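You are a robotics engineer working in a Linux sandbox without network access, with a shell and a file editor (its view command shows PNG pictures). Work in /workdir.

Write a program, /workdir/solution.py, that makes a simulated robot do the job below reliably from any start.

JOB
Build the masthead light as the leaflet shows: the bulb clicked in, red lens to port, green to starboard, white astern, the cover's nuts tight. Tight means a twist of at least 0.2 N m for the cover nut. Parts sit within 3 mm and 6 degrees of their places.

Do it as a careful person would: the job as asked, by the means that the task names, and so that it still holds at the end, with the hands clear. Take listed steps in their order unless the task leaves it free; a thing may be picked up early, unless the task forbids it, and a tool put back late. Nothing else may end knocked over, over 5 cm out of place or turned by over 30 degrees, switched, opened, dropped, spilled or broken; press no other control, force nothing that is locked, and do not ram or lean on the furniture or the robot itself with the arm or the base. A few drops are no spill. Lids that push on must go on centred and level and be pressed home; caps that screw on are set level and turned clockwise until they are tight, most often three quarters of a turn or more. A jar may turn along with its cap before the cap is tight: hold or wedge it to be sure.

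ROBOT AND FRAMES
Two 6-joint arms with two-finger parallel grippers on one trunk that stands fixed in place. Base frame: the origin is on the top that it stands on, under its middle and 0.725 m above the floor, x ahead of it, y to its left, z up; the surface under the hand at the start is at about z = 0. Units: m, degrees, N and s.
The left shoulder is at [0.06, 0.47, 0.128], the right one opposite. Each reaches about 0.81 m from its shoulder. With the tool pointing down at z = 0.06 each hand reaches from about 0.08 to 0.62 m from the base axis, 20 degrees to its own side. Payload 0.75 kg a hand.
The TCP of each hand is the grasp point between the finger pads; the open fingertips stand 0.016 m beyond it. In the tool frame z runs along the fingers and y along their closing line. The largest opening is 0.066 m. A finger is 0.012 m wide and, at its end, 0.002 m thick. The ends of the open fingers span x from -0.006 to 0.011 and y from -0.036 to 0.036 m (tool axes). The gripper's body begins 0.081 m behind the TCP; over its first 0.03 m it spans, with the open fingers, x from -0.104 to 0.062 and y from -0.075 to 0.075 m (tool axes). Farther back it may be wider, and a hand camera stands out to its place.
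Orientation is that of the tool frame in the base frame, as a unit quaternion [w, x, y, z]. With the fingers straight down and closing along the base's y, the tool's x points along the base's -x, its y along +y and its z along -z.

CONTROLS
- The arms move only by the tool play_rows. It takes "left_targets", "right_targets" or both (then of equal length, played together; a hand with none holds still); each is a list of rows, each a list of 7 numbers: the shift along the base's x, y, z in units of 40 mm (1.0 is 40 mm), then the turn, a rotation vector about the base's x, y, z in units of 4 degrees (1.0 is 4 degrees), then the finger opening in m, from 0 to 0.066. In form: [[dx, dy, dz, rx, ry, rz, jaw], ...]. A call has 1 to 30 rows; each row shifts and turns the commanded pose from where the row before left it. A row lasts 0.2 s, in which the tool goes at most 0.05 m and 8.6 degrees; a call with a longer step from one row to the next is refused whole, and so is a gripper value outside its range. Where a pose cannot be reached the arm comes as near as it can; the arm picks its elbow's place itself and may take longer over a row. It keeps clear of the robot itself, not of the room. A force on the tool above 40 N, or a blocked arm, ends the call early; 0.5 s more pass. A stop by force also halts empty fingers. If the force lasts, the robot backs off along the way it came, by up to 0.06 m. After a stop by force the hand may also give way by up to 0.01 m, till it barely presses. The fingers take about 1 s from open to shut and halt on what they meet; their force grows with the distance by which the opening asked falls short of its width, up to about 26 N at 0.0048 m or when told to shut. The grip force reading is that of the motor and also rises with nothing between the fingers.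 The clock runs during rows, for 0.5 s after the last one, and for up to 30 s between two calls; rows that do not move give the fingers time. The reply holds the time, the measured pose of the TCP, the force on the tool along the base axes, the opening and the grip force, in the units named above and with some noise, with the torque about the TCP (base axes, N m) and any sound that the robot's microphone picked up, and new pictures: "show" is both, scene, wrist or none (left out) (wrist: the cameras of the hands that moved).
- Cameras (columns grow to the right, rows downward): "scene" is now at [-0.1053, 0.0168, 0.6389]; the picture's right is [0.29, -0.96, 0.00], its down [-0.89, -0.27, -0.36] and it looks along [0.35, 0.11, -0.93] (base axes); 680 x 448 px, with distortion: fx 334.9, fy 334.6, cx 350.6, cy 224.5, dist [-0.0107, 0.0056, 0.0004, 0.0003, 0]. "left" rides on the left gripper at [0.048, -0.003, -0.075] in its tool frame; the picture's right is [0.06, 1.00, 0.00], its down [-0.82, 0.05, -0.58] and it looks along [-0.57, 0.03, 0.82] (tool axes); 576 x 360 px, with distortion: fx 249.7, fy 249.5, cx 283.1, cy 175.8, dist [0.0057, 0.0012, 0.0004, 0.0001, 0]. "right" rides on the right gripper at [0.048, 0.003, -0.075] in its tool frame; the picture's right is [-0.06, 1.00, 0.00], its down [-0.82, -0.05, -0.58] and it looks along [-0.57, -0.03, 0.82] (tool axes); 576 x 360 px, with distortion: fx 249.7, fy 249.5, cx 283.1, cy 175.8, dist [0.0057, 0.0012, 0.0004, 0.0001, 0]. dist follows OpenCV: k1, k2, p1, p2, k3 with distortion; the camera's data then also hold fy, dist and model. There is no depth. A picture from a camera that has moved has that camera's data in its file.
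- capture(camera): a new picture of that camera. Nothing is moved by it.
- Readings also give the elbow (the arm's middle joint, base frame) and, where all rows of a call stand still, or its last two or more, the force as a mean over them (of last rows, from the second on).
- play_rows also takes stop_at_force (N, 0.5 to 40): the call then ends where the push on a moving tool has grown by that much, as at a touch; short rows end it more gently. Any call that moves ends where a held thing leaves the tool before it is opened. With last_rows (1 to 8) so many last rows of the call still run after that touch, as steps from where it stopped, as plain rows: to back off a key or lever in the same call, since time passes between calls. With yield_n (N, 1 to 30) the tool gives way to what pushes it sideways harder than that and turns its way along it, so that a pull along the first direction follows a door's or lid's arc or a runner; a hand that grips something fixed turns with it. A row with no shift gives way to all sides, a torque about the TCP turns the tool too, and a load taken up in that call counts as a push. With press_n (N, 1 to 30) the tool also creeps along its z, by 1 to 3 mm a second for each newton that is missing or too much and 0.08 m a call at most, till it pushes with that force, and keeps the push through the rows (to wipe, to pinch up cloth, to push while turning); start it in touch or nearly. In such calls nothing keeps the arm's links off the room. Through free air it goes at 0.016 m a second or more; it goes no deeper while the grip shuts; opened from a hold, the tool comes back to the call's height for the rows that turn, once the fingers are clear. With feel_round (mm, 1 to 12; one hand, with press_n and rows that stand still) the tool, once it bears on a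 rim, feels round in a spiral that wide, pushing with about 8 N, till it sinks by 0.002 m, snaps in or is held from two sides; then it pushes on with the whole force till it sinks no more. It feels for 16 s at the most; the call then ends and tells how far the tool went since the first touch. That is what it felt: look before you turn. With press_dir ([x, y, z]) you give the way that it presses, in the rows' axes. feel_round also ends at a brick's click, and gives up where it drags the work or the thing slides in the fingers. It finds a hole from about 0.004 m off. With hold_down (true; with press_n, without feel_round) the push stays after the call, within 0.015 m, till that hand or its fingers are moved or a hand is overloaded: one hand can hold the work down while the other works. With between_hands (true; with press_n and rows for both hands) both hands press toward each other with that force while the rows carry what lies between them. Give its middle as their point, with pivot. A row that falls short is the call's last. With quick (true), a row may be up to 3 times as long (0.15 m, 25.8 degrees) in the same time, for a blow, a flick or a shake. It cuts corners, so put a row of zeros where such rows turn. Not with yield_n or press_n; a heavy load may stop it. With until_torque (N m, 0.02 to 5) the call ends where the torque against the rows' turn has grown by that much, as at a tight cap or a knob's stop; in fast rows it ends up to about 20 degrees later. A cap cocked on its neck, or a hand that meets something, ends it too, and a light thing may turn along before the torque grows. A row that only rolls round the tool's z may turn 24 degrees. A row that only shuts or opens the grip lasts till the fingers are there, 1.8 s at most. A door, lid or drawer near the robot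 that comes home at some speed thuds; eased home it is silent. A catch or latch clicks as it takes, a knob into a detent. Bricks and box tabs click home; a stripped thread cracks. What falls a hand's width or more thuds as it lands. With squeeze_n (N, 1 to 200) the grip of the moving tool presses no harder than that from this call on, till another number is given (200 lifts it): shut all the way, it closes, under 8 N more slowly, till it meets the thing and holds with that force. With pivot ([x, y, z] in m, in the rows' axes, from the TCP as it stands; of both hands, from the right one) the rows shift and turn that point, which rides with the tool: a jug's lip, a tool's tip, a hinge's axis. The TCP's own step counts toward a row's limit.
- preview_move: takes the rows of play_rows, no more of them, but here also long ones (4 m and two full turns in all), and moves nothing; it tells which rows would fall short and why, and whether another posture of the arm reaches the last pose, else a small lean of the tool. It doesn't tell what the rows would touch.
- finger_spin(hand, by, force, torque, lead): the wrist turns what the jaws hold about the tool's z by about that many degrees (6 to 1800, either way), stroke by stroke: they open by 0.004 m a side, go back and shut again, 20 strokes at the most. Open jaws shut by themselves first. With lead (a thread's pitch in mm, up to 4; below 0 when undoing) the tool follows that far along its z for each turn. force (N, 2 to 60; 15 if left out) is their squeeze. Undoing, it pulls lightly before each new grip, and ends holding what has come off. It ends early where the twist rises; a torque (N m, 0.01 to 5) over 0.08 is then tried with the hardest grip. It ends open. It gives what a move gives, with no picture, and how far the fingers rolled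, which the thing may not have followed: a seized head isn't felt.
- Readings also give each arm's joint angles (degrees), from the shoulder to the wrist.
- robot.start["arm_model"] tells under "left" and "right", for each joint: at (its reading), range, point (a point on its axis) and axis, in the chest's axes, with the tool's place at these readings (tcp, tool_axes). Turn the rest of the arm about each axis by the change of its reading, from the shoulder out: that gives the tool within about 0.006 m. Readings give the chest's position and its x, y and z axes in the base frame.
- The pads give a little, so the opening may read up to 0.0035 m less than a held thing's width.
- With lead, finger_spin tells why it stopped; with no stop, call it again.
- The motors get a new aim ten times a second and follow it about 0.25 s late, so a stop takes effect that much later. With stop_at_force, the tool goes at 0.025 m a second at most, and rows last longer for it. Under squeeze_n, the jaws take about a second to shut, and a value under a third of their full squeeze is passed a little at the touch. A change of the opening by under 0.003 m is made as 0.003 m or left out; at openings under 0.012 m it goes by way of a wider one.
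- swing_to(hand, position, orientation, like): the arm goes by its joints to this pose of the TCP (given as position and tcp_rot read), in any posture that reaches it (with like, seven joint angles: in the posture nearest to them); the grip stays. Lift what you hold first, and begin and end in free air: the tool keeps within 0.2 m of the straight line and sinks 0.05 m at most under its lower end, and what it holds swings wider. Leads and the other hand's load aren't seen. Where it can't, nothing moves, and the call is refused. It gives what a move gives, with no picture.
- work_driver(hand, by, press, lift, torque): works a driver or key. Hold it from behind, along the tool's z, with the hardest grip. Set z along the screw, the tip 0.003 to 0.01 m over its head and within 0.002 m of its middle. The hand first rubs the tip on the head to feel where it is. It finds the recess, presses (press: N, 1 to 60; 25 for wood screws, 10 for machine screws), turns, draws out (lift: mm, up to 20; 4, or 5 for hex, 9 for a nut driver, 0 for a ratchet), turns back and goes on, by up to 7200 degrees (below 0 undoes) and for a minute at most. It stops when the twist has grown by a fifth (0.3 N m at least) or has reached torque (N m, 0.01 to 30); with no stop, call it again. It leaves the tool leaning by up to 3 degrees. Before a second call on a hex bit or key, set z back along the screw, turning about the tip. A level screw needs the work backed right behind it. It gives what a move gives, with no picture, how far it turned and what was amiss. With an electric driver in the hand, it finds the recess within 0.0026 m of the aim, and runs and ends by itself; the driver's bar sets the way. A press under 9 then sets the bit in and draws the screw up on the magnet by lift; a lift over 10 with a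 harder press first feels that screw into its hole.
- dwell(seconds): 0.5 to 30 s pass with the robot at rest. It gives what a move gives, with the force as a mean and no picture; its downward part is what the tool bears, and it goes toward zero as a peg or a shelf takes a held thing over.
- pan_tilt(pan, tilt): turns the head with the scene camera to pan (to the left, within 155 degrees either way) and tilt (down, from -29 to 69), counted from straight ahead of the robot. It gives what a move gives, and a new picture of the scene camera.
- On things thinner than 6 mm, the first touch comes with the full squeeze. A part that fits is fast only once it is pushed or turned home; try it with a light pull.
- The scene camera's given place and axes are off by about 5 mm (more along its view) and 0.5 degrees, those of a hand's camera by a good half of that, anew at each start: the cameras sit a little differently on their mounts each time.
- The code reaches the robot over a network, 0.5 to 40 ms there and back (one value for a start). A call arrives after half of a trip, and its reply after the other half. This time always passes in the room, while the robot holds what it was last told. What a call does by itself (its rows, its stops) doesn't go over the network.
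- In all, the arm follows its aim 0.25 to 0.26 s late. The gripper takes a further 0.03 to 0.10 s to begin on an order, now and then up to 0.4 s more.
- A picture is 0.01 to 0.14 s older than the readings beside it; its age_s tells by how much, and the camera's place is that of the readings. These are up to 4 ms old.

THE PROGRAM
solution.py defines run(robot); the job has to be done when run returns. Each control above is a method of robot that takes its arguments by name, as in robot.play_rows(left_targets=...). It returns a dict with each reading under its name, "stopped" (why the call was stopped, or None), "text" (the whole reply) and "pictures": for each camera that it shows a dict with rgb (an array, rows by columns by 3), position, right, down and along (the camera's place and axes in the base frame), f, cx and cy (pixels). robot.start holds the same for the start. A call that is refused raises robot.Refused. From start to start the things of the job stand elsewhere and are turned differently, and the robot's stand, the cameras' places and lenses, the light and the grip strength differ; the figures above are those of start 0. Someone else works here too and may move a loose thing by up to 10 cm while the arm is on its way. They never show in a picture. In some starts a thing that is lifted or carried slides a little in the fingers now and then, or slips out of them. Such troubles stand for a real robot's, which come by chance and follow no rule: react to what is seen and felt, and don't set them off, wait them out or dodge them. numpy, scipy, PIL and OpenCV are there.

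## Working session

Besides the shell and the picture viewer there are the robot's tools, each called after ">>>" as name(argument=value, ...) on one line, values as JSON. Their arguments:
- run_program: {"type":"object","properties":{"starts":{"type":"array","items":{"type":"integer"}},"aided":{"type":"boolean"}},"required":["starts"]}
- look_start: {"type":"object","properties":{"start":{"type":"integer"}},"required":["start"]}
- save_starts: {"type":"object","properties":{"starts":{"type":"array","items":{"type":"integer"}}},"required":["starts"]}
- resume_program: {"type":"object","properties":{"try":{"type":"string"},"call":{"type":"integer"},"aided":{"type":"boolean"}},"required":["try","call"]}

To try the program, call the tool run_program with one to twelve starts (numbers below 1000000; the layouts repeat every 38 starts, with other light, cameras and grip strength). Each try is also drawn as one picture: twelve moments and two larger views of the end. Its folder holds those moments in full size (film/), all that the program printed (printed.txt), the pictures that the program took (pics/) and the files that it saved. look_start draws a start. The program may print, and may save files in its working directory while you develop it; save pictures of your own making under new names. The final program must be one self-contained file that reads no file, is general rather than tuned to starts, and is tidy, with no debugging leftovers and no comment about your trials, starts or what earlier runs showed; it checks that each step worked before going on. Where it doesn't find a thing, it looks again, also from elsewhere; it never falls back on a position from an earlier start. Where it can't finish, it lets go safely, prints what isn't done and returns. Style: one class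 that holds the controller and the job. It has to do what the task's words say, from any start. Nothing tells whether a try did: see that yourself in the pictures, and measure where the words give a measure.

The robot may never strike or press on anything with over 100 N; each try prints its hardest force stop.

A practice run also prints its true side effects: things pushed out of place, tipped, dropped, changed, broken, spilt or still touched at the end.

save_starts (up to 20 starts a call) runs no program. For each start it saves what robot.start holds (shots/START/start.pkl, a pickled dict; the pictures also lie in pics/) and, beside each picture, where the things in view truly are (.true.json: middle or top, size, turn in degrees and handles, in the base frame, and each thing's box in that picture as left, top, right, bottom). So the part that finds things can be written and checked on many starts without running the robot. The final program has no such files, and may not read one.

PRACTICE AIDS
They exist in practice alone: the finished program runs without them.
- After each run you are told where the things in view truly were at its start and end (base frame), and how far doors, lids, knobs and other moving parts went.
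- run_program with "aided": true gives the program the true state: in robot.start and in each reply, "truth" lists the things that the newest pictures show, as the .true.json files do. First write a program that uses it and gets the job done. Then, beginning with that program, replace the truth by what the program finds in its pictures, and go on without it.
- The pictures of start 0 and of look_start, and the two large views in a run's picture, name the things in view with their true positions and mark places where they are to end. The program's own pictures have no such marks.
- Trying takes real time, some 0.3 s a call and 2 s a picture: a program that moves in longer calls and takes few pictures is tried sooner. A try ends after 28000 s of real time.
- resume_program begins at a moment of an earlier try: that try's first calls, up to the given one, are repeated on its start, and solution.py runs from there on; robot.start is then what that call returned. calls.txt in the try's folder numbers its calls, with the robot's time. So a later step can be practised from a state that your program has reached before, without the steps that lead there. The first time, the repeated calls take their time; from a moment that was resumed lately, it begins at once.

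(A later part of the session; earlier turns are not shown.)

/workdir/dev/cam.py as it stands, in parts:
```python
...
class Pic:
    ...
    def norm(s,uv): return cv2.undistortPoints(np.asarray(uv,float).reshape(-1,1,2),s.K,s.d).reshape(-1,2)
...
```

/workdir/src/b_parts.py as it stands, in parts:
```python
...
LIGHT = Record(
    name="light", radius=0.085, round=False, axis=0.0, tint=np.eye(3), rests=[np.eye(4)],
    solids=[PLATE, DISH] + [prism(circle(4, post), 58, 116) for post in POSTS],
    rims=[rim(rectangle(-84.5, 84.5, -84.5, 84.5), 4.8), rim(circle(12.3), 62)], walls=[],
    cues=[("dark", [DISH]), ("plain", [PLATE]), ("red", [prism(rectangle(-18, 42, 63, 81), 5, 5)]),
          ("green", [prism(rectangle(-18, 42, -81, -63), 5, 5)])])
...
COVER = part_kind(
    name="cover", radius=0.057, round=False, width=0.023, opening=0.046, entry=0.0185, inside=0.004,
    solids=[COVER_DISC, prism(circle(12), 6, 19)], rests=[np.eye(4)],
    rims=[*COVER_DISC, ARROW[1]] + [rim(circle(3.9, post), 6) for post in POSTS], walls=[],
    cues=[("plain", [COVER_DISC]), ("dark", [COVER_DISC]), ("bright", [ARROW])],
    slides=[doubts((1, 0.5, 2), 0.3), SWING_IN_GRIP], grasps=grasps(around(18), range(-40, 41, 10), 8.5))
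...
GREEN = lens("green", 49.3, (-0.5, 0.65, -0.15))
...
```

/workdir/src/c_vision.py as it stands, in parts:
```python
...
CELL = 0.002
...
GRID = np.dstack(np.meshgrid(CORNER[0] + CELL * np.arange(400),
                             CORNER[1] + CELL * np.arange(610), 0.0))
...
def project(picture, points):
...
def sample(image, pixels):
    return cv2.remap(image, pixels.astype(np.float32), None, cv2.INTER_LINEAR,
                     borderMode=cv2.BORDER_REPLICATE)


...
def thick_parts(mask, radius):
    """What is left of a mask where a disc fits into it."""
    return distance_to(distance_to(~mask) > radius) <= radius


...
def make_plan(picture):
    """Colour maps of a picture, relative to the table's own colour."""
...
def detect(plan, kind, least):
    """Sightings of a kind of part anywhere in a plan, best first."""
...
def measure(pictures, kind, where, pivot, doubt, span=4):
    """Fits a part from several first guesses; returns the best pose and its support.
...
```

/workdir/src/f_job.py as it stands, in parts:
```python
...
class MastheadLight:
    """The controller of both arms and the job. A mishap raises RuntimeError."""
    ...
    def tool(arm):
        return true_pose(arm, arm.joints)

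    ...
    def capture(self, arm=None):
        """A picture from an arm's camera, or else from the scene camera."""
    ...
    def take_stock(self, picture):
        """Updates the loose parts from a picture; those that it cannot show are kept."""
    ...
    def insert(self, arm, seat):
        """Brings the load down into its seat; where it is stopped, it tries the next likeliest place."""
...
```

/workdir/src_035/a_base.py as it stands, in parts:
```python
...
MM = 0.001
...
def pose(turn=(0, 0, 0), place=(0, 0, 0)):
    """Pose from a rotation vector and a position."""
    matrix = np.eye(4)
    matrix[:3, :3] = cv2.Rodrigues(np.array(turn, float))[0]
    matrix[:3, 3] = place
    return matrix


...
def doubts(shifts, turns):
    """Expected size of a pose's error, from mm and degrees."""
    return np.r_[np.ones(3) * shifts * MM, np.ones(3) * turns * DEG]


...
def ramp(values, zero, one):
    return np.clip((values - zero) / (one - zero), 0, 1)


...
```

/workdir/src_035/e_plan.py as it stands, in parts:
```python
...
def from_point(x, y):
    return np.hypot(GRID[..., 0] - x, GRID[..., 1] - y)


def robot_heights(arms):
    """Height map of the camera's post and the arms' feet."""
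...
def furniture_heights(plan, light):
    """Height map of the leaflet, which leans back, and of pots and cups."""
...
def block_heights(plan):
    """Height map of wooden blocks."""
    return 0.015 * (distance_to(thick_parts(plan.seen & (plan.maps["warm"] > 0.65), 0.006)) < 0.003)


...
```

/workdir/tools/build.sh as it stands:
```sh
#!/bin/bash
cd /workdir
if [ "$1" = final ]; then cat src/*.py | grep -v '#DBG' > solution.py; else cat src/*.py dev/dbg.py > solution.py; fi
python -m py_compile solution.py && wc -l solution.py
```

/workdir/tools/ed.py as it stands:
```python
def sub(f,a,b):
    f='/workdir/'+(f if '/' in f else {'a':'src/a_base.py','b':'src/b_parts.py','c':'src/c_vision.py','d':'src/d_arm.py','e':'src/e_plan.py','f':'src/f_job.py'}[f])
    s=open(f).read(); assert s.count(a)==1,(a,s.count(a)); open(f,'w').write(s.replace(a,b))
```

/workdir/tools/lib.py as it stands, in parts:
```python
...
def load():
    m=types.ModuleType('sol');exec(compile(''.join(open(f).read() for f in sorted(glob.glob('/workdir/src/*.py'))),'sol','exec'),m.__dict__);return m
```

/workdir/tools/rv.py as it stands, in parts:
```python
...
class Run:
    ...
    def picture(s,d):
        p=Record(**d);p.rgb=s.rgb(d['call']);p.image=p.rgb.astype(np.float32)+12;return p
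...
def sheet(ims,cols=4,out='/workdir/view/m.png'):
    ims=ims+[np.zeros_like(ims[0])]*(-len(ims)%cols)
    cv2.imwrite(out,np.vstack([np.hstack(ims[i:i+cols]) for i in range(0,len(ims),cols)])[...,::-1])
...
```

View /workdir/view/m.png

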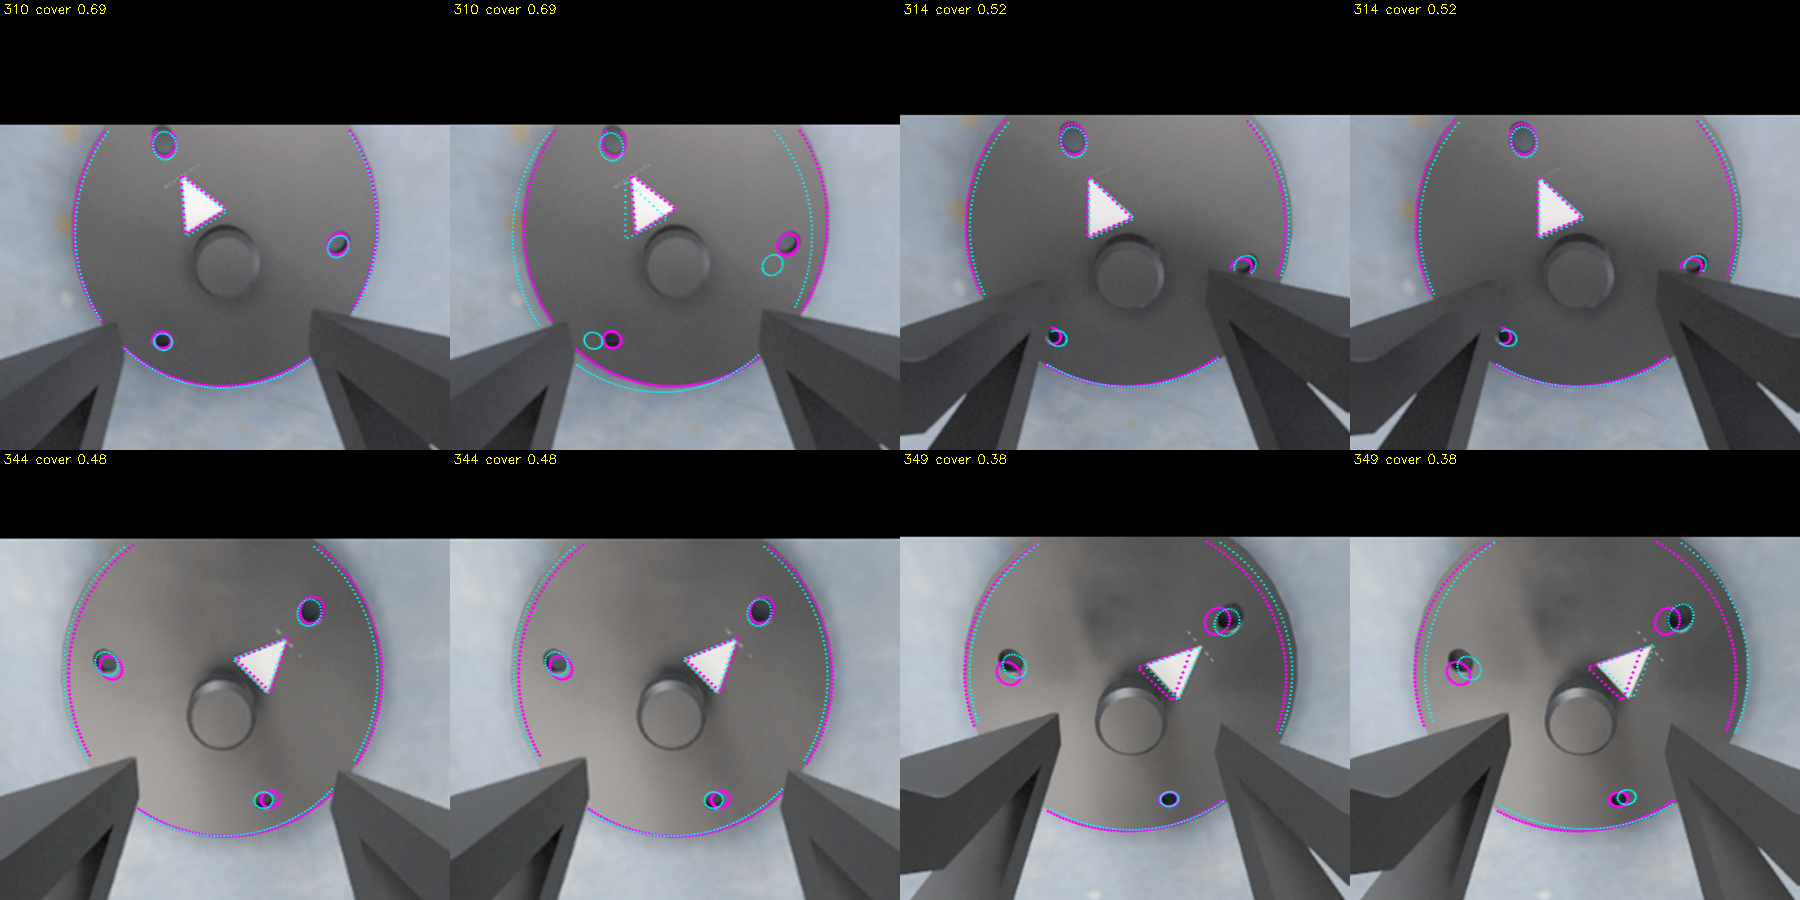

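```bash
cd /workdir && cat tools/lib.py; cat > tools/t_cov.py <<'E'
"""replays the cover's table measurements with a free height"""
import sys;sys.path.insert(0,'/workdir/tools')
from rv import *
from multiprocessing import Pool
cv2.setNumThreads(1)
def go(nm):
    r=Run(nm);res={}
    for f in r.fits:
        if f['kind']!='cover' or f['pictures'][0].get('width',1)<0.03 or f['where'][2,3]>0.02: continue
        try: pics=[r.picture(p) for p in f['pictures']]
        except KeyError: continue
        W,s=measure(pics,COVER,f['where'],f['pivot'],doubts((3,3,3),0))
        res.setdefault(f['call'],[]).append((nm,f['call'],f['pictures'][0]['arm'].side,round(float(s),2),round(W[2,3]/MM,1),round(float(f['result'][1]),2),(W[:2,3]/MM).round().tolist(),round(norm(W[:2,3]-f['result'][0][:2,3])/MM,1)))
    return [max(v,key=lambda x:x[3]) for v in res.values()]
if __name__=='__main__':
    names=[os.path.basename(os.path.dirname(f)) for f in sorted(glob.glob('/workdir/runs/0*/dbg.pkl')) if os.path.basename(os.path.dirname(f))[:3] in ('035','038','039','040')]
    res=sum(Pool(2).map(go,names),[])
    for x in sorted(res,key=lambda x:x[5])[:32]: print(*x)
    v=np.array([x[3:6] for x in res if x[5]>.3]);print(len(v),np.percentile(v,(0,5,50,95,100),axis=0))
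E
python tools/t_cov.py
```

```text
import glob,sys,types
def load():
    m=types.ModuleType('sol');exec(compile(''.join(open(f).read() for f in sorted(glob.glob('/workdir/src/*.py'))),'sol','exec'),m.__dict__);return m
040_start109 369 right 0.05 1.1 0.05 [590.0, -63.0] 1.0
039_start97 419 left 0.08 0.3 0.09 [160.0, -70.0] 1.7
039_start99 304 right 0.1 -0.7 0.1 [385.0, -223.0] 0.0
038_start91 302 left 0.14 0.9 0.14 [142.0, 72.0] 0.3
040_start109 359 right 0.21 6.8 0.15 [579.0, -98.0] 5.4
038_start95 295 left 0.21 1.2 0.2 [128.0, 101.0] 1.9
040_start109 349 left 0.91 3.6 0.38 [150.0, -68.0] 3.5
035_start76 339 left 0.91 2.6 0.43 [138.0, -62.0] 2.3
038_start93 371 left 0.92 2.1 0.46 [131.0, -77.0] 2.3
040_start108 382 left 0.91 2.3 0.47 [149.0, -14.0] 2.1
040_start109 344 left 0.95 3.6 0.48 [151.0, -69.0] 1.9
038_start126 378 left 0.93 2.1 0.49 [130.0, -27.0] 2.2
038_start90 398 left 0.92 3.3 0.49 [149.0, -55.0] 2.3
035_start76 336 left 0.95 2.7 0.5 [138.0, -62.0] 1.1
039_start100 329 left 0.86 2.2 0.5 [122.0, -87.0] 1.7
038_start92 353 left 0.92 1.7 0.51 [143.0, 64.0] 1.5
035_start81 327 left 0.93 1.9 0.52 [188.0, 127.0] 1.6
040_start109 314 right 0.93 2.1 0.52 [384.0, -281.0] 1.6
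039_start101 351 left 0.94 1.4 0.53 [147.0, -31.0] 0.1
039_start99 354 left 0.9 1.5 0.53 [146.0, 28.0] 1.1
040_start108 345 right 0.91 1.6 0.54 [378.0, -104.0] 0.7
038_start126 341 right 0.97 1.5 0.55 [328.0, -125.0] 1.4
035_start78 370 left 0.92 1.5 0.56 [159.0, -57.0] 1.4
038_start93 369 left 0.9 2.2 0.56 [131.0, -77.0] 1.3
039_start98 301 left 0.9 1.5 0.56 [240.0, -75.0] 0.8
038_start90 363 right 0.91 1.7 0.57 [409.0, -193.0] 1.1
038_start90 395 left 0.93 3.0 0.57 [149.0, -56.0] 1.4
039_start103 341 left 0.92 1.3 0.57 [162.0, -51.0] 0.8
035_start77 339 left 0.92 1.4 0.58 [136.0, 3.0] 0.9
038_start126 375 left 0.96 2.4 0.58 [130.0, -27.0] 1.1
039_start100 326 left 0.92 2.6 0.58 [122.0, -87.0] 1.3
040_start110 272 left 0.92 1.5 0.58 [136.0, 115.0] 1.2
133 [[ 0.83 -1.    0.38]
 [ 0.89 -0.54  0.5 ]
 [ 0.94  1.    0.8 ]
 [ 0.97  2.48  0.96]
 [ 0.98  3.6   0.98]]
```

```bash
cd /workdir && python - <<'E'
import glob,re,collections,numpy as np
V=collections.defaultdict(list)
for f in sorted(glob.glob('runs/0*/trace.txt')):
    if f<'runs/033': continue
    for l in open(f):
        m=re.search(r'^ *(\d+).* inspect (.*) score (\S+) support (\S+) \((\S+) (\S+) \S+ \S+ t([\d.]+)\) T \[(\S+), (\S+),',l)
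        if m:
            real=np.hypot(float(m[5])-float(m[8]),float(m[6])-float(m[9]))<32
            V[m[2],real].append((float(m[4]),float(m[3]),f[5:-10],m[1],m[7]))
for k in sorted(V): print(k,len(V[k]),*sorted(V[k],reverse=not k[1])[:4])
E
cat > tools/t_fix.py <<'E'
import sys,json,pickle,os;sys.path.insert(0,'/workdir/tools')
from rv import *
ims=[]
for s in map(int,sys.argv[1:]):
    st=pickle.load(open(f'/workdir/shots/{s}/start.pkl','rb'))
    S.say=lambda *a:None;S.D=Record(calls=0,pictures={});S.forget=lambda:0
    j=MastheadLight(Record(start=st,capture=lambda camera:st));p=j.capture();j.light=detect(make_plan(p),LIGHT,.4)[0];j.take_stock(p)
    plan=make_plan(p);im=np.clip(sample(p.image,project(p,GRID))*plan.seen[...,None],0,255).astype(np.uint8)
    sq=ndimage.grey_opening(plan.seen&plan.covered&(GRID[...,0]>j.light.pose[0,3]+0.09),(55,55))
    for m,c in ((j.fixtures>0,(255,0,255)),(sq,(255,255,0))):
        cv2.drawContours(im,cv2.findContours(m.astype(np.uint8),cv2.RETR_LIST,cv2.CHAIN_APPROX_NONE)[0],-1,c,1)
    ims.append(np.ascontiguousarray(im.transpose(1,0,2)[::-1,::-1]))
sheet(ims,3)
E
python tools/t_fix.py 33 21 25 24 26 8
```

```text
('bulb', np.False_) 24 (0.85, 0.7, '034_start74', '227', '90.0') (0.85, 0.69, '034_start74', '111', '90.0') (0.84, 0.7, '034_start74', '243', '90.0') (0.84, 0.7, '034_start74', '193', '90.0')
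('bulb', np.True_) 125 (0.45, 0.66, '040_start108', '57', '0.0') (0.45, 0.67, '033_start69', '58', '0.0') (0.48, 0.62, '040_start108', '64', '0.0') (0.53, 0.64, '038_start90', '57', '0.0')
('cover', np.False_) 7 (0.2, 0.3, '038_start95', '295', '0.0') (0.17, 0.3, '034_start56', '290', '0.0') (0.15, 0.3, '040_start109', '359', '0.0') (0.1, 0.28, '039_start99', '304', '0.0')
('cover', np.True_) 196 (0.14, 0.68, '038_start91', '302', '0.0') (0.38, 0.79, '040_start109', '349', '0.0') (0.43, 0.76, '035_start76', '339', '0.0') (0.46, 0.75, '038_start93', '371', '0.0')
('green lens', np.True_) 98 (0.47, 0.78, '035_start112', '261', '0.0') (0.52, 0.81, '035_start112', '258', '0.0') (0.57, 0.83, '039_start102', '159', '0.0') (0.58, 0.82, '033_start64', '165', '0.0')
('nut', np.False_) 8 (0.33, 0.35, '035_start85', '715', '66.0') (0.26, 0.43, '033_start71', '601', '66.0') (0.12, 0.29, '034_start73', '388', '90.0') (0.06, 0.3, '040_start106', '563', '0.0')
('nut', np.True_) 461 (0.6, 0.57, '034_start73', '676', '90.0') (0.6, 0.93, '033_start69', '436', '0.0') (0.62, 0.68, '034_start73', '719', '90.0') (0.62, 0.68, '035_start80', '768', '90.0')
('red lens', np.True_) 124 (0.56, 0.84, '034_start75', '116', '0.0') (0.59, 0.76, '034_start45', '107', '0.0') (0.59, 0.87, '039_start101', '107', '0.0') (0.6, 0.85, '038_start95', '110', '0.0')
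('white lens', np.True_) 117 (0.46, 0.72, '034_start57', '240', '0.0') (0.46, 0.72, '034_start57', '254', '0.0') (0.49, 0.73, '038_start95', '240', '0.0') (0.52, 0.66, '037_start88', '232', '0.0')
```

View /workdir/view/m.png

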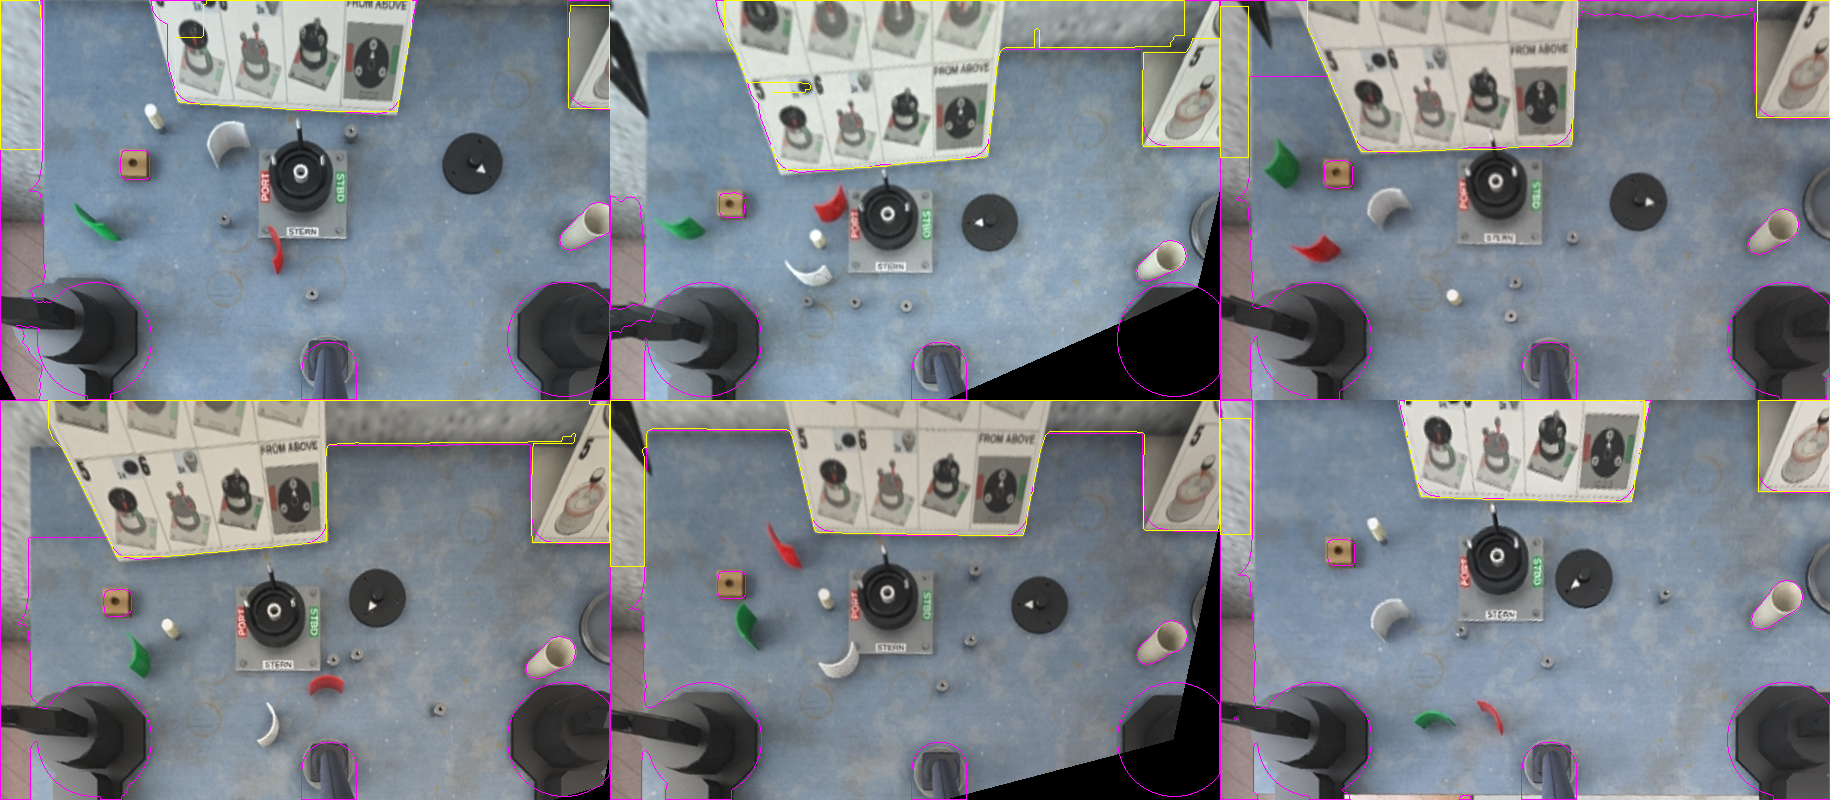

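```bash
cd /workdir && python - <<'E'
import sys; sys.path.insert(0,'tools')
from ed import sub
sub('e','''def furniture_heights(plan, light):
    """Height map of the leaflet, which leans back, and of pots and cups."""
    unknown = plan.seen & plan.covered
    backdrop = thick_parts(unknown & (GRID[..., 0] > light.pose[0, 3]), 0.05)
    backdrop = ndimage.grey_closing(backdrop, (80, 1))
    slope = np.minimum(2.0 * CELL * np.cumsum(backdrop, 1), 0.275)
    thick = thick_parts(unknown & ~backdrop & (plan.maps["warm"] < 0.7), 0.016)
''','''def leaflet_heights(plan, light):
    """Height map of the leaflets, which lean back behind the light and are wider than any part."""
    leaflets = ndimage.grey_opening(plan.seen & plan.covered & (GRID[..., 0] > light.pose[0, 3] + 0.09), (55, 55))
    return np.minimum(2.0 * CELL * np.cumsum(np.maximum.accumulate(leaflets, 1), 1), 0.275)


def pot_heights(plan):
    """Height map of pots and cups."""
    thick = thick_parts(plan.seen & plan.covered & (plan.maps["warm"] < 0.7), 0.016)
''')
sub('e','''    return np.maximum(slope, 0.085 * (thick & ((warmth > 0.3) | (radius > 0.03))[labels]))
''','''    return 0.085 * (thick & ((warmth > 0.3) | (radius > 0.03))[labels])
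''')
sub('f','''        self.fixtures = self.hidden = None
''','''        self.backdrop = self.fixtures = self.hidden = None
''')
sub('f','''    def take_stock(self, picture):
        """Updates the loose parts from a picture; those that it cannot show are kept."""
        plan = make_plan(picture)
        fixtures = robot_heights(self.arms)
''','''    def candidates(self, plan, kind):
        """Sightings of a kind of part, except on the leaflet or the robot; looks in vain count against them."""
        found = [part for part in detect(plan, kind, 0.45)
                 if self.backdrop.flat[from_point(*part.spot).argmin()] < 0.03]
        for part, other in product(found, self.phantoms):
            part.score -= 0.12 * (other.kind is kind and norm(other.first_seen - part.spot) < 0.01)
        return [part for part in found if part.score > 0.45 + 0.25 * ramp(norm(part.spot - self.light.spot), 0.4, 0.5)]

    def take_stock(self, picture):
        """Updates the loose parts from a picture; those that it cannot show are kept."""
        plan = make_plan(picture)
        if not picture.arm:
            self.backdrop = np.maximum(robot_heights(self.arms), leaflet_heights(plan, self.light))
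        fixtures = self.backdrop
''')
sub('f','''            mistaken = [part.first_seen for part in self.phantoms if part.kind is kind]
            found = [part for part in (detect(plan, kind, 0.45) if wanted else [])
                     if part.score > 0.45 + 0.25 * ramp(norm(part.spot - self.light.spot), 0.4, 0.5)
                     and all(norm(spot - part.spot) >= 0.01 for spot in mistaken)]
''','''            found = self.candidates(plan, kind) if wanted else []
''')
sub('f','''                heights = furniture_heights(plan, self.light) if kind is GREEN else block_heights(plan)
                fixtures = np.maximum(fixtures, heights)
''','''                plan.seen &= fixtures == 0
                fixtures = np.maximum(fixtures, pot_heights(plan) if kind is GREEN else block_heights(plan))
''')
sub('f','''        if support < (0.4 if seen.score > 0.35 else 0.55):
            self.loose = [other for other in self.loose if other is not part]
            self.phantoms.append(part)
''','''        if support < max(0.65 - 0.5 * seen.score, 0.3):
            self.loose = [other for other in self.loose if other is not part]
            self.phantoms.append(part)
            arm.barred.append(self.tool(arm))
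''')
sub('c','''    kind, fits = part.kind, []
''','''    kind, fits = part.kind, []
    height = 3 * (kind is COVER)  # only the cover is so large that its size shows its distance
''')
sub('c','''doubts((3, 3, 0), (0, 0, 7 * lying))''','''doubts((3, 3, height), (0, 0, 7 * lying))''')
E
tools/build.sh final; sed -i 's/    sq=.*/    sq=j.backdrop>0.03/' tools/t_fix.py; python tools/t_fix.py 33 21 25 24 12 6; python tools/t_sc.py; python - <<'E'
import glob,re,collections,numpy as np
V=collections.defaultdict(list)
for f in sorted(glob.glob('runs/0*/trace.txt')):
    if f<'runs/025': continue
    for l in open(f):
        m=re.search(r'^ *(\d+).* inspect (.*) score (\S+) support (\S+) \((\S+) (\S+) \S+ \S+ t([\d.]+)\) T \[(\S+), (\S+),',l)
        if m and m[2]!='cover':
            real=np.hypot(float(m[5])-float(m[8]),float(m[6])-float(m[9]))<45
            V[real].append((round(float(m[4])-max(.65-.5*float(m[3]),.3),2),m[2],m[3],f[5:-10],m[1]))
for k in sorted(V): print(k,len(V[k]),*sorted(V[k],reverse=not k)[:6])
E
```

```text
1432 solution.py
cover true [(0.86, 0), (0.86, 20), (0.86, 38), (0.87, 16), (0.87, 22), (0.87, 36), (0.88, 1)] wrong rest []
     false [(0.61, 23, [60, -15], 0), (0.6, 35, [57, -13], 0), (0.6, 33, [61, -10], 0), (0.6, 31, [59, -14], 0), (0.6, 27, [64, -2], 0), (0.6, 20, [55, -7], 0)]
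red lens true [(0.82, 3), (0.83, 8), (0.83, 13), (0.83, 23), (0.83, 26), (0.83, 33), (0.83, 36)] wrong rest []
     false [(0.33, 9, [62, -4], 0), (0.32, 0, [44, 13], 0), (0.31, 12, [55, -2], 0), (0.31, 5, [65, -3], 0), (0.29, 38, [45, 14], 0), (0.29, 24, [52, 11], 0)]
green lens true [(0.74, 7), (0.74, 23), (0.75, 1), (0.75, 3), (0.75, 32), (0.77, 11), (0.77, 14)] wrong rest []
     false [(0.4, 33, [58, -13], 0), (0.39, 20, [52, -9], 0), (0.38, 34, [58, -9], 0), (0.38, 19, [52, -4], 0), (0.38, 12, [55, -8], 0), (0.38, 10, [55, -7], 0)]
bulb true [(0.57, 2), (0.61, 34, 'fallen?'), (0.62, 6), (0.62, 17), (0.65, 1), (0.67, 32), (0.69, 21)] wrong rest [(0.61, 34, 'fallen?')]
     false [(0.45, 15, [24, -44], 90), (0.44, 0, [29, 41], 90), (0.41, 38, [30, 43], 90), (0.39, 39, [-7, 15], 90), (0.35, 19, [45, -42], 90), (0.34, 39, [35, -45], 90)]
white lens true [(0.0, 30), (0.57, 37), (0.7, 7), (0.7, 26), (0.71, 34), (0.72, 4), (0.72, 8)] wrong rest []
     false [(0.51, 3, [53, 27], 0), (0.48, 22, [21, 24], 0), (0.45, 10, [48, -46], 0), (0.43, 30, [48, -45], 0), (0.42, 36, [61, -9], 0), (0.41, 0, [50, 48], 0)]
nut true [(0.43, 28, 'fallen?'), (0.63, 21), (0.63, 36, 'fallen?'), (0.66, 17), (0.67, 7), (0.7, 37), (0.73, 2)] wrong rest [(0.43, 28, 'fallen?'), (0.63, 36, 'fallen?')]
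     false [(0.67, 36, [60, 34], 0), (0.67, 22, [29, -52], 0), (0.62, 37, [15, -53], 0), (0.62, 8, [14, -53], 0), (0.61, 22, [65, 55], 0), (0.6, 5, [14, -53], 0)]
False 18 (0.15, 'nut', '0.64', '030_start30', '179') (0.15, 'nut', '0.64', '030_start30', '164') (0.14, 'nut', '0.64', '030_start30', '149') (0.12, 'nut', '0.49', '032_start6', '1270') (-0.09, 'nut', '0.54', '030_start30', '184') (-0.1, 'nut', '0.54', '030_start30', '154')
True 1151 (0.13, 'bulb', '0.66', '040_start108', '57') (0.13, 'white lens', '0.48', '037_start88', '235') (0.14, 'bulb', '0.62', '040_start108', '64') (0.14, 'bulb', '0.67', '033_start69', '58') (0.15, 'bulb', '0.63', '032_start12', '57') (0.15, 'nut', '0.30', '035_start112', '893')
```

View /workdir/view/m.png

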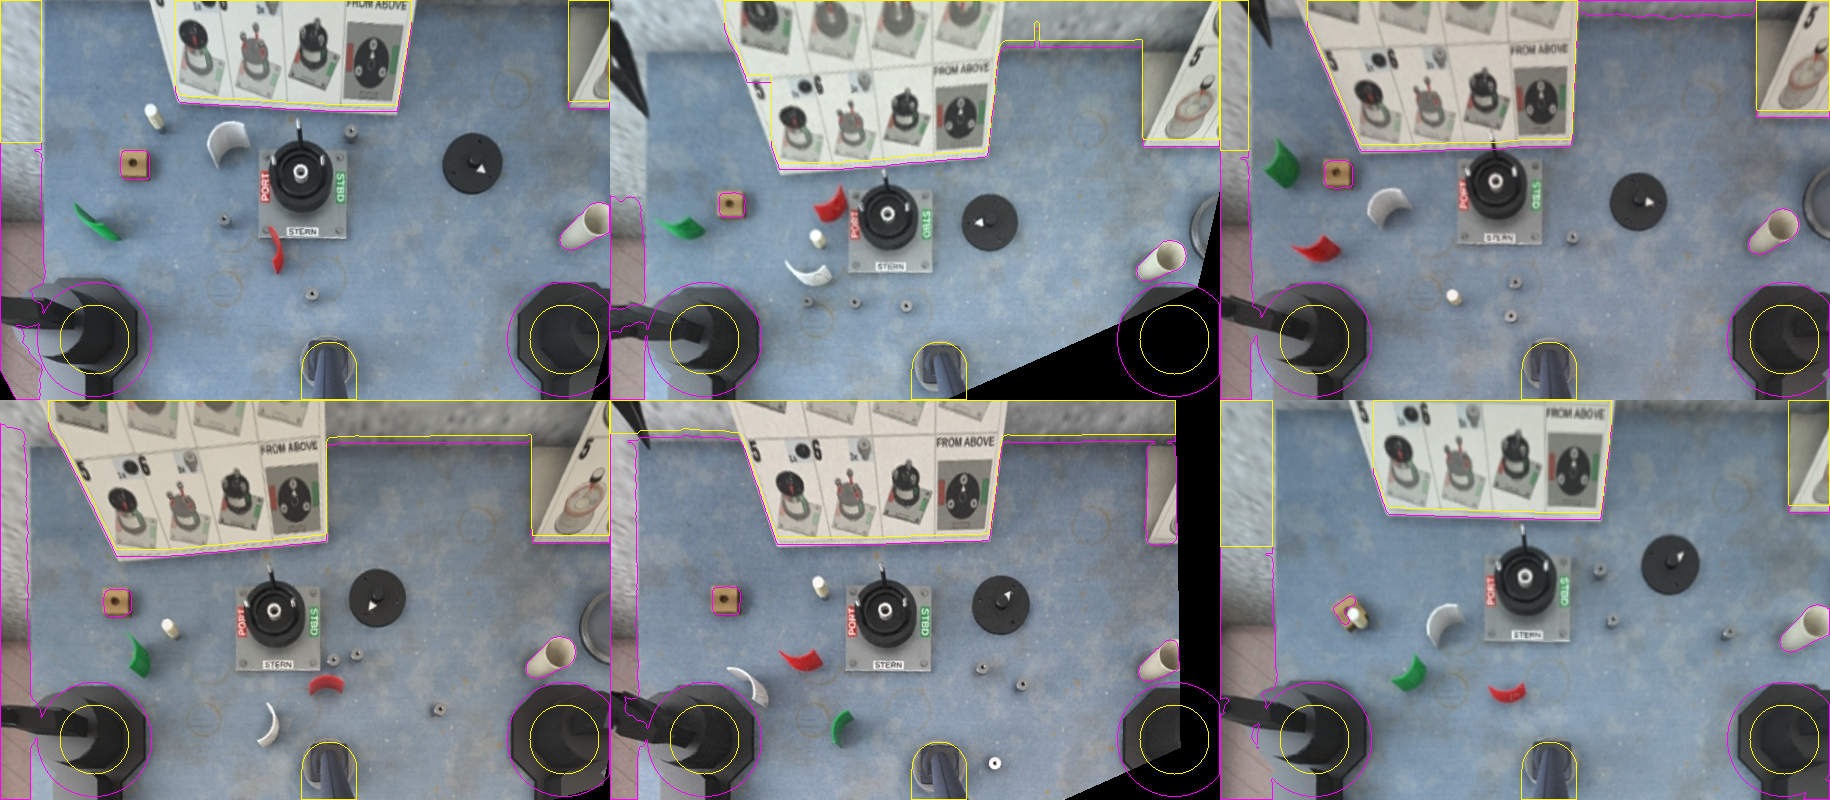

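```bash
cd /workdir && cp final_036.py solution.py && python tools/t_sc.py | tail -6; python - <<'E'
import sys; sys.path.insert(0,'tools')
from ed import sub
sub('e','''    leaflets = ndimage.grey_opening(plan.seen & plan.covered & (GRID[..., 0] > light.pose[0, 3] + 0.09), (55, 55))
''','''    covered = ndimage.grey_closing(plan.seen & plan.covered, 9) & (GRID[..., 0] > light.pose[0, 3] + 0.09)
    leaflets = ndimage.grey_opening(covered, 55)
''')
E
tools/build.sh final; python tools/t_sc.py | tail -6; python tools/t_fix.py 33 21 36 3 22 6
```

```text
bulb true [(0.57, 2), (0.59, 34, 'fallen?'), (0.62, 6), (0.62, 17), (0.65, 1), (0.67, 32), (0.69, 21)] wrong rest [(0.59, 34, 'fallen?')]
     false [(0.45, 15, [24, -44], 90), (0.44, 0, [29, 41], 90), (0.41, 38, [30, 43], 90), (0.39, 39, [-7, 15], 90), (0.35, 19, [45, -42], 90), (0.34, 39, [35, -45], 90)]
white lens true [(0.0, 30), (0.39, 37), (0.7, 7), (0.7, 26), (0.71, 34), (0.72, 4), (0.72, 8)] wrong rest []
     false [(0.48, 22, [21, 24], 0), (0.44, 3, [51, -8], 0), (0.43, 3, [52, 27], 0), (0.41, 36, [61, -9], 0), (0.39, 4, [58, 32], 0), (0.38, 17, [49, -16], 0)]
nut true [(0.43, 28, 'fallen?'), (0.63, 21), (0.65, 36), (0.66, 17), (0.67, 7), (0.7, 37), (0.73, 2)] wrong rest [(0.43, 28, 'fallen?')]
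     false [(0.67, 22, [29, -52], 0), (0.62, 36, [61, 34], 0), (0.62, 8, [14, -53], 0), (0.61, 22, [65, 55], 0), (0.59, 34, [53, -13], 0), (0.59, 30, [44, -6], 90)]
1433 solution.py
bulb true [(0.57, 2), (0.61, 34, 'fallen?'), (0.62, 6), (0.62, 17), (0.65, 1), (0.67, 32), (0.69, 21)] wrong rest [(0.61, 34, 'fallen?')]
     false [(0.45, 15, [24, -44], 90), (0.44, 0, [29, 41], 90), (0.41, 38, [30, 43], 90), (0.39, 39, [-7, 15], 90), (0.35, 19, [45, -42], 90), (0.34, 39, [35, -45], 90)]
white lens true [(0.0, 30), (0.53, 37), (0.7, 7), (0.7, 26), (0.71, 34), (0.72, 4), (0.72, 8)] wrong rest []
     false [(0.48, 22, [21, 24], 0), (0.42, 30, [48, -44], 0), (0.37, 27, [-7, 12], 0), (0.37, 5, [-7, 37], 0), (0.37, 1, [-6, 13], 0), (0.36, 39, [-7, 14], 0)]
nut true [(0.43, 28, 'fallen?'), (0.63, 21), (0.63, 36, 'fallen?'), (0.66, 17), (0.67, 7), (0.7, 37), (0.74, 2)] wrong rest [(0.43, 28, 'fallen?'), (0.63, 36, 'fallen?')]
     false [(0.67, 22, [29, -52], 0), (0.62, 37, [15, -53], 0), (0.62, 8, [14, -53], 0), (0.61, 22, [65, 55], 0), (0.6, 5, [14, -53], 0), (0.6, 0, [-5, 40], 0)]
Still running in the background as job /tmp/bash_jobs.1000/f57cc7a3df8a (pid 11825).
```

View /workdir/view/m.png

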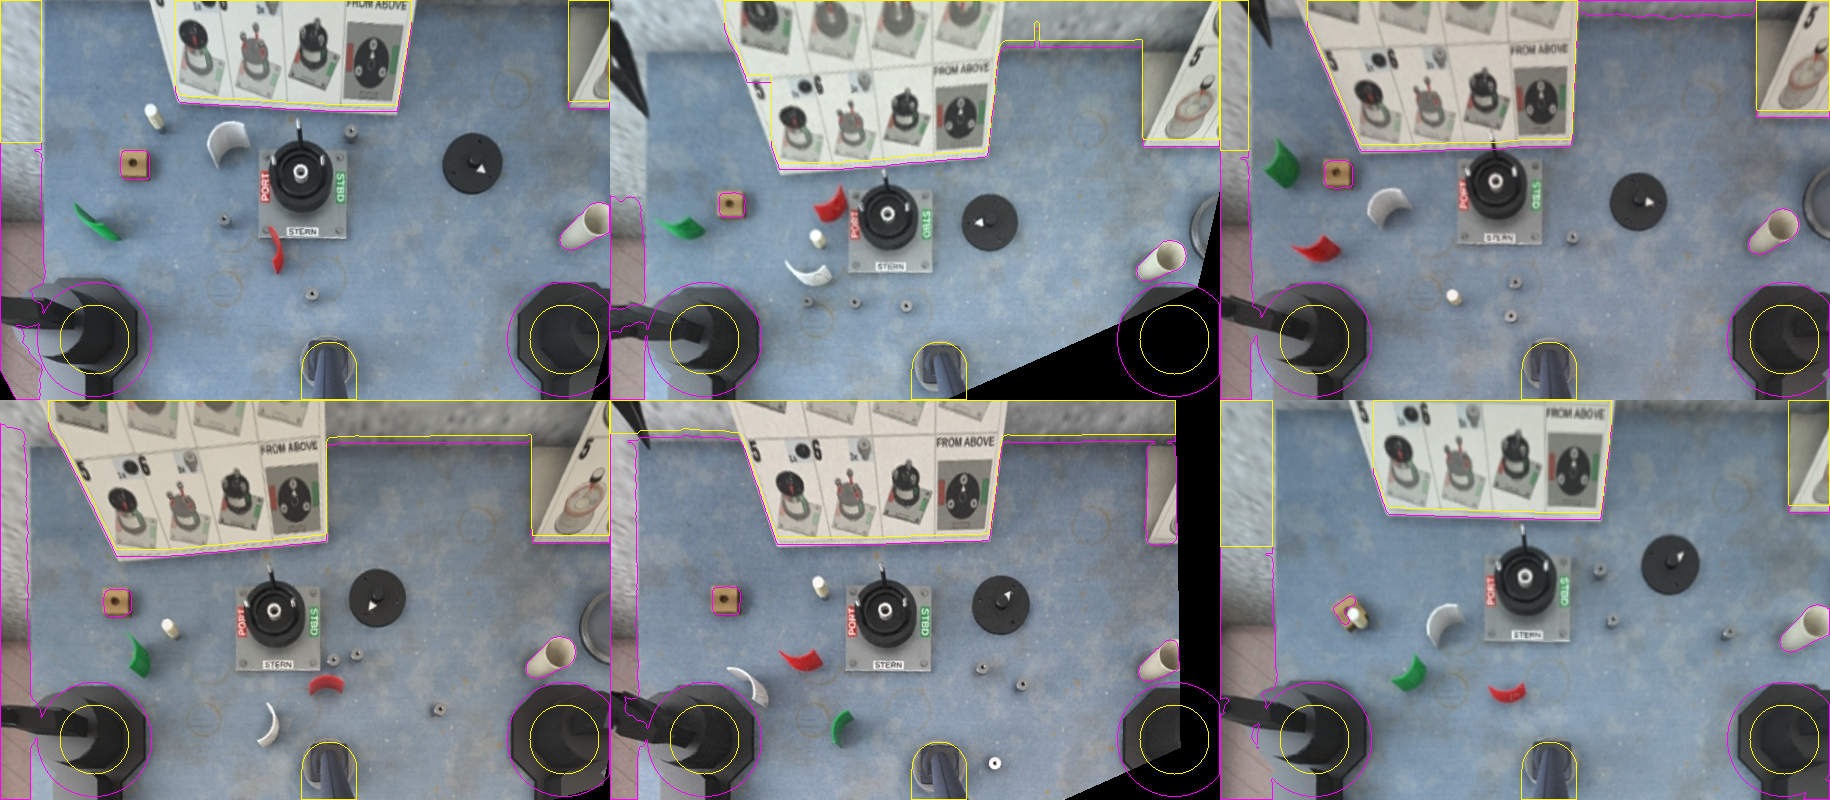

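View /workdir/view/m.png

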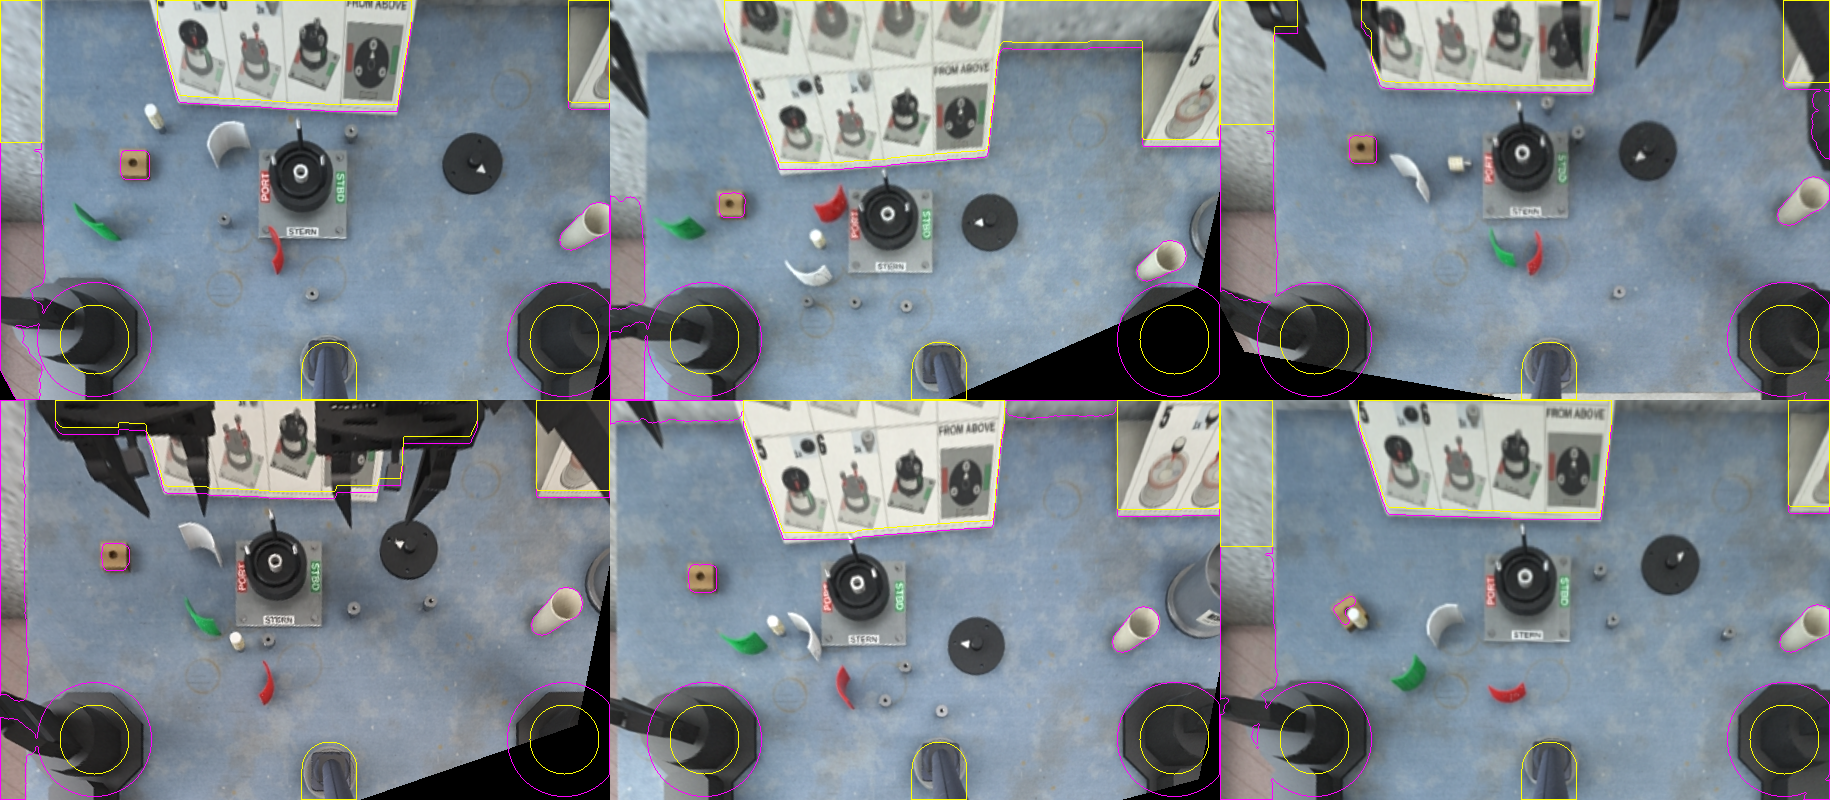

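```bash
cd /workdir && tools/build.sh
```

```text
1506 solution.py
```

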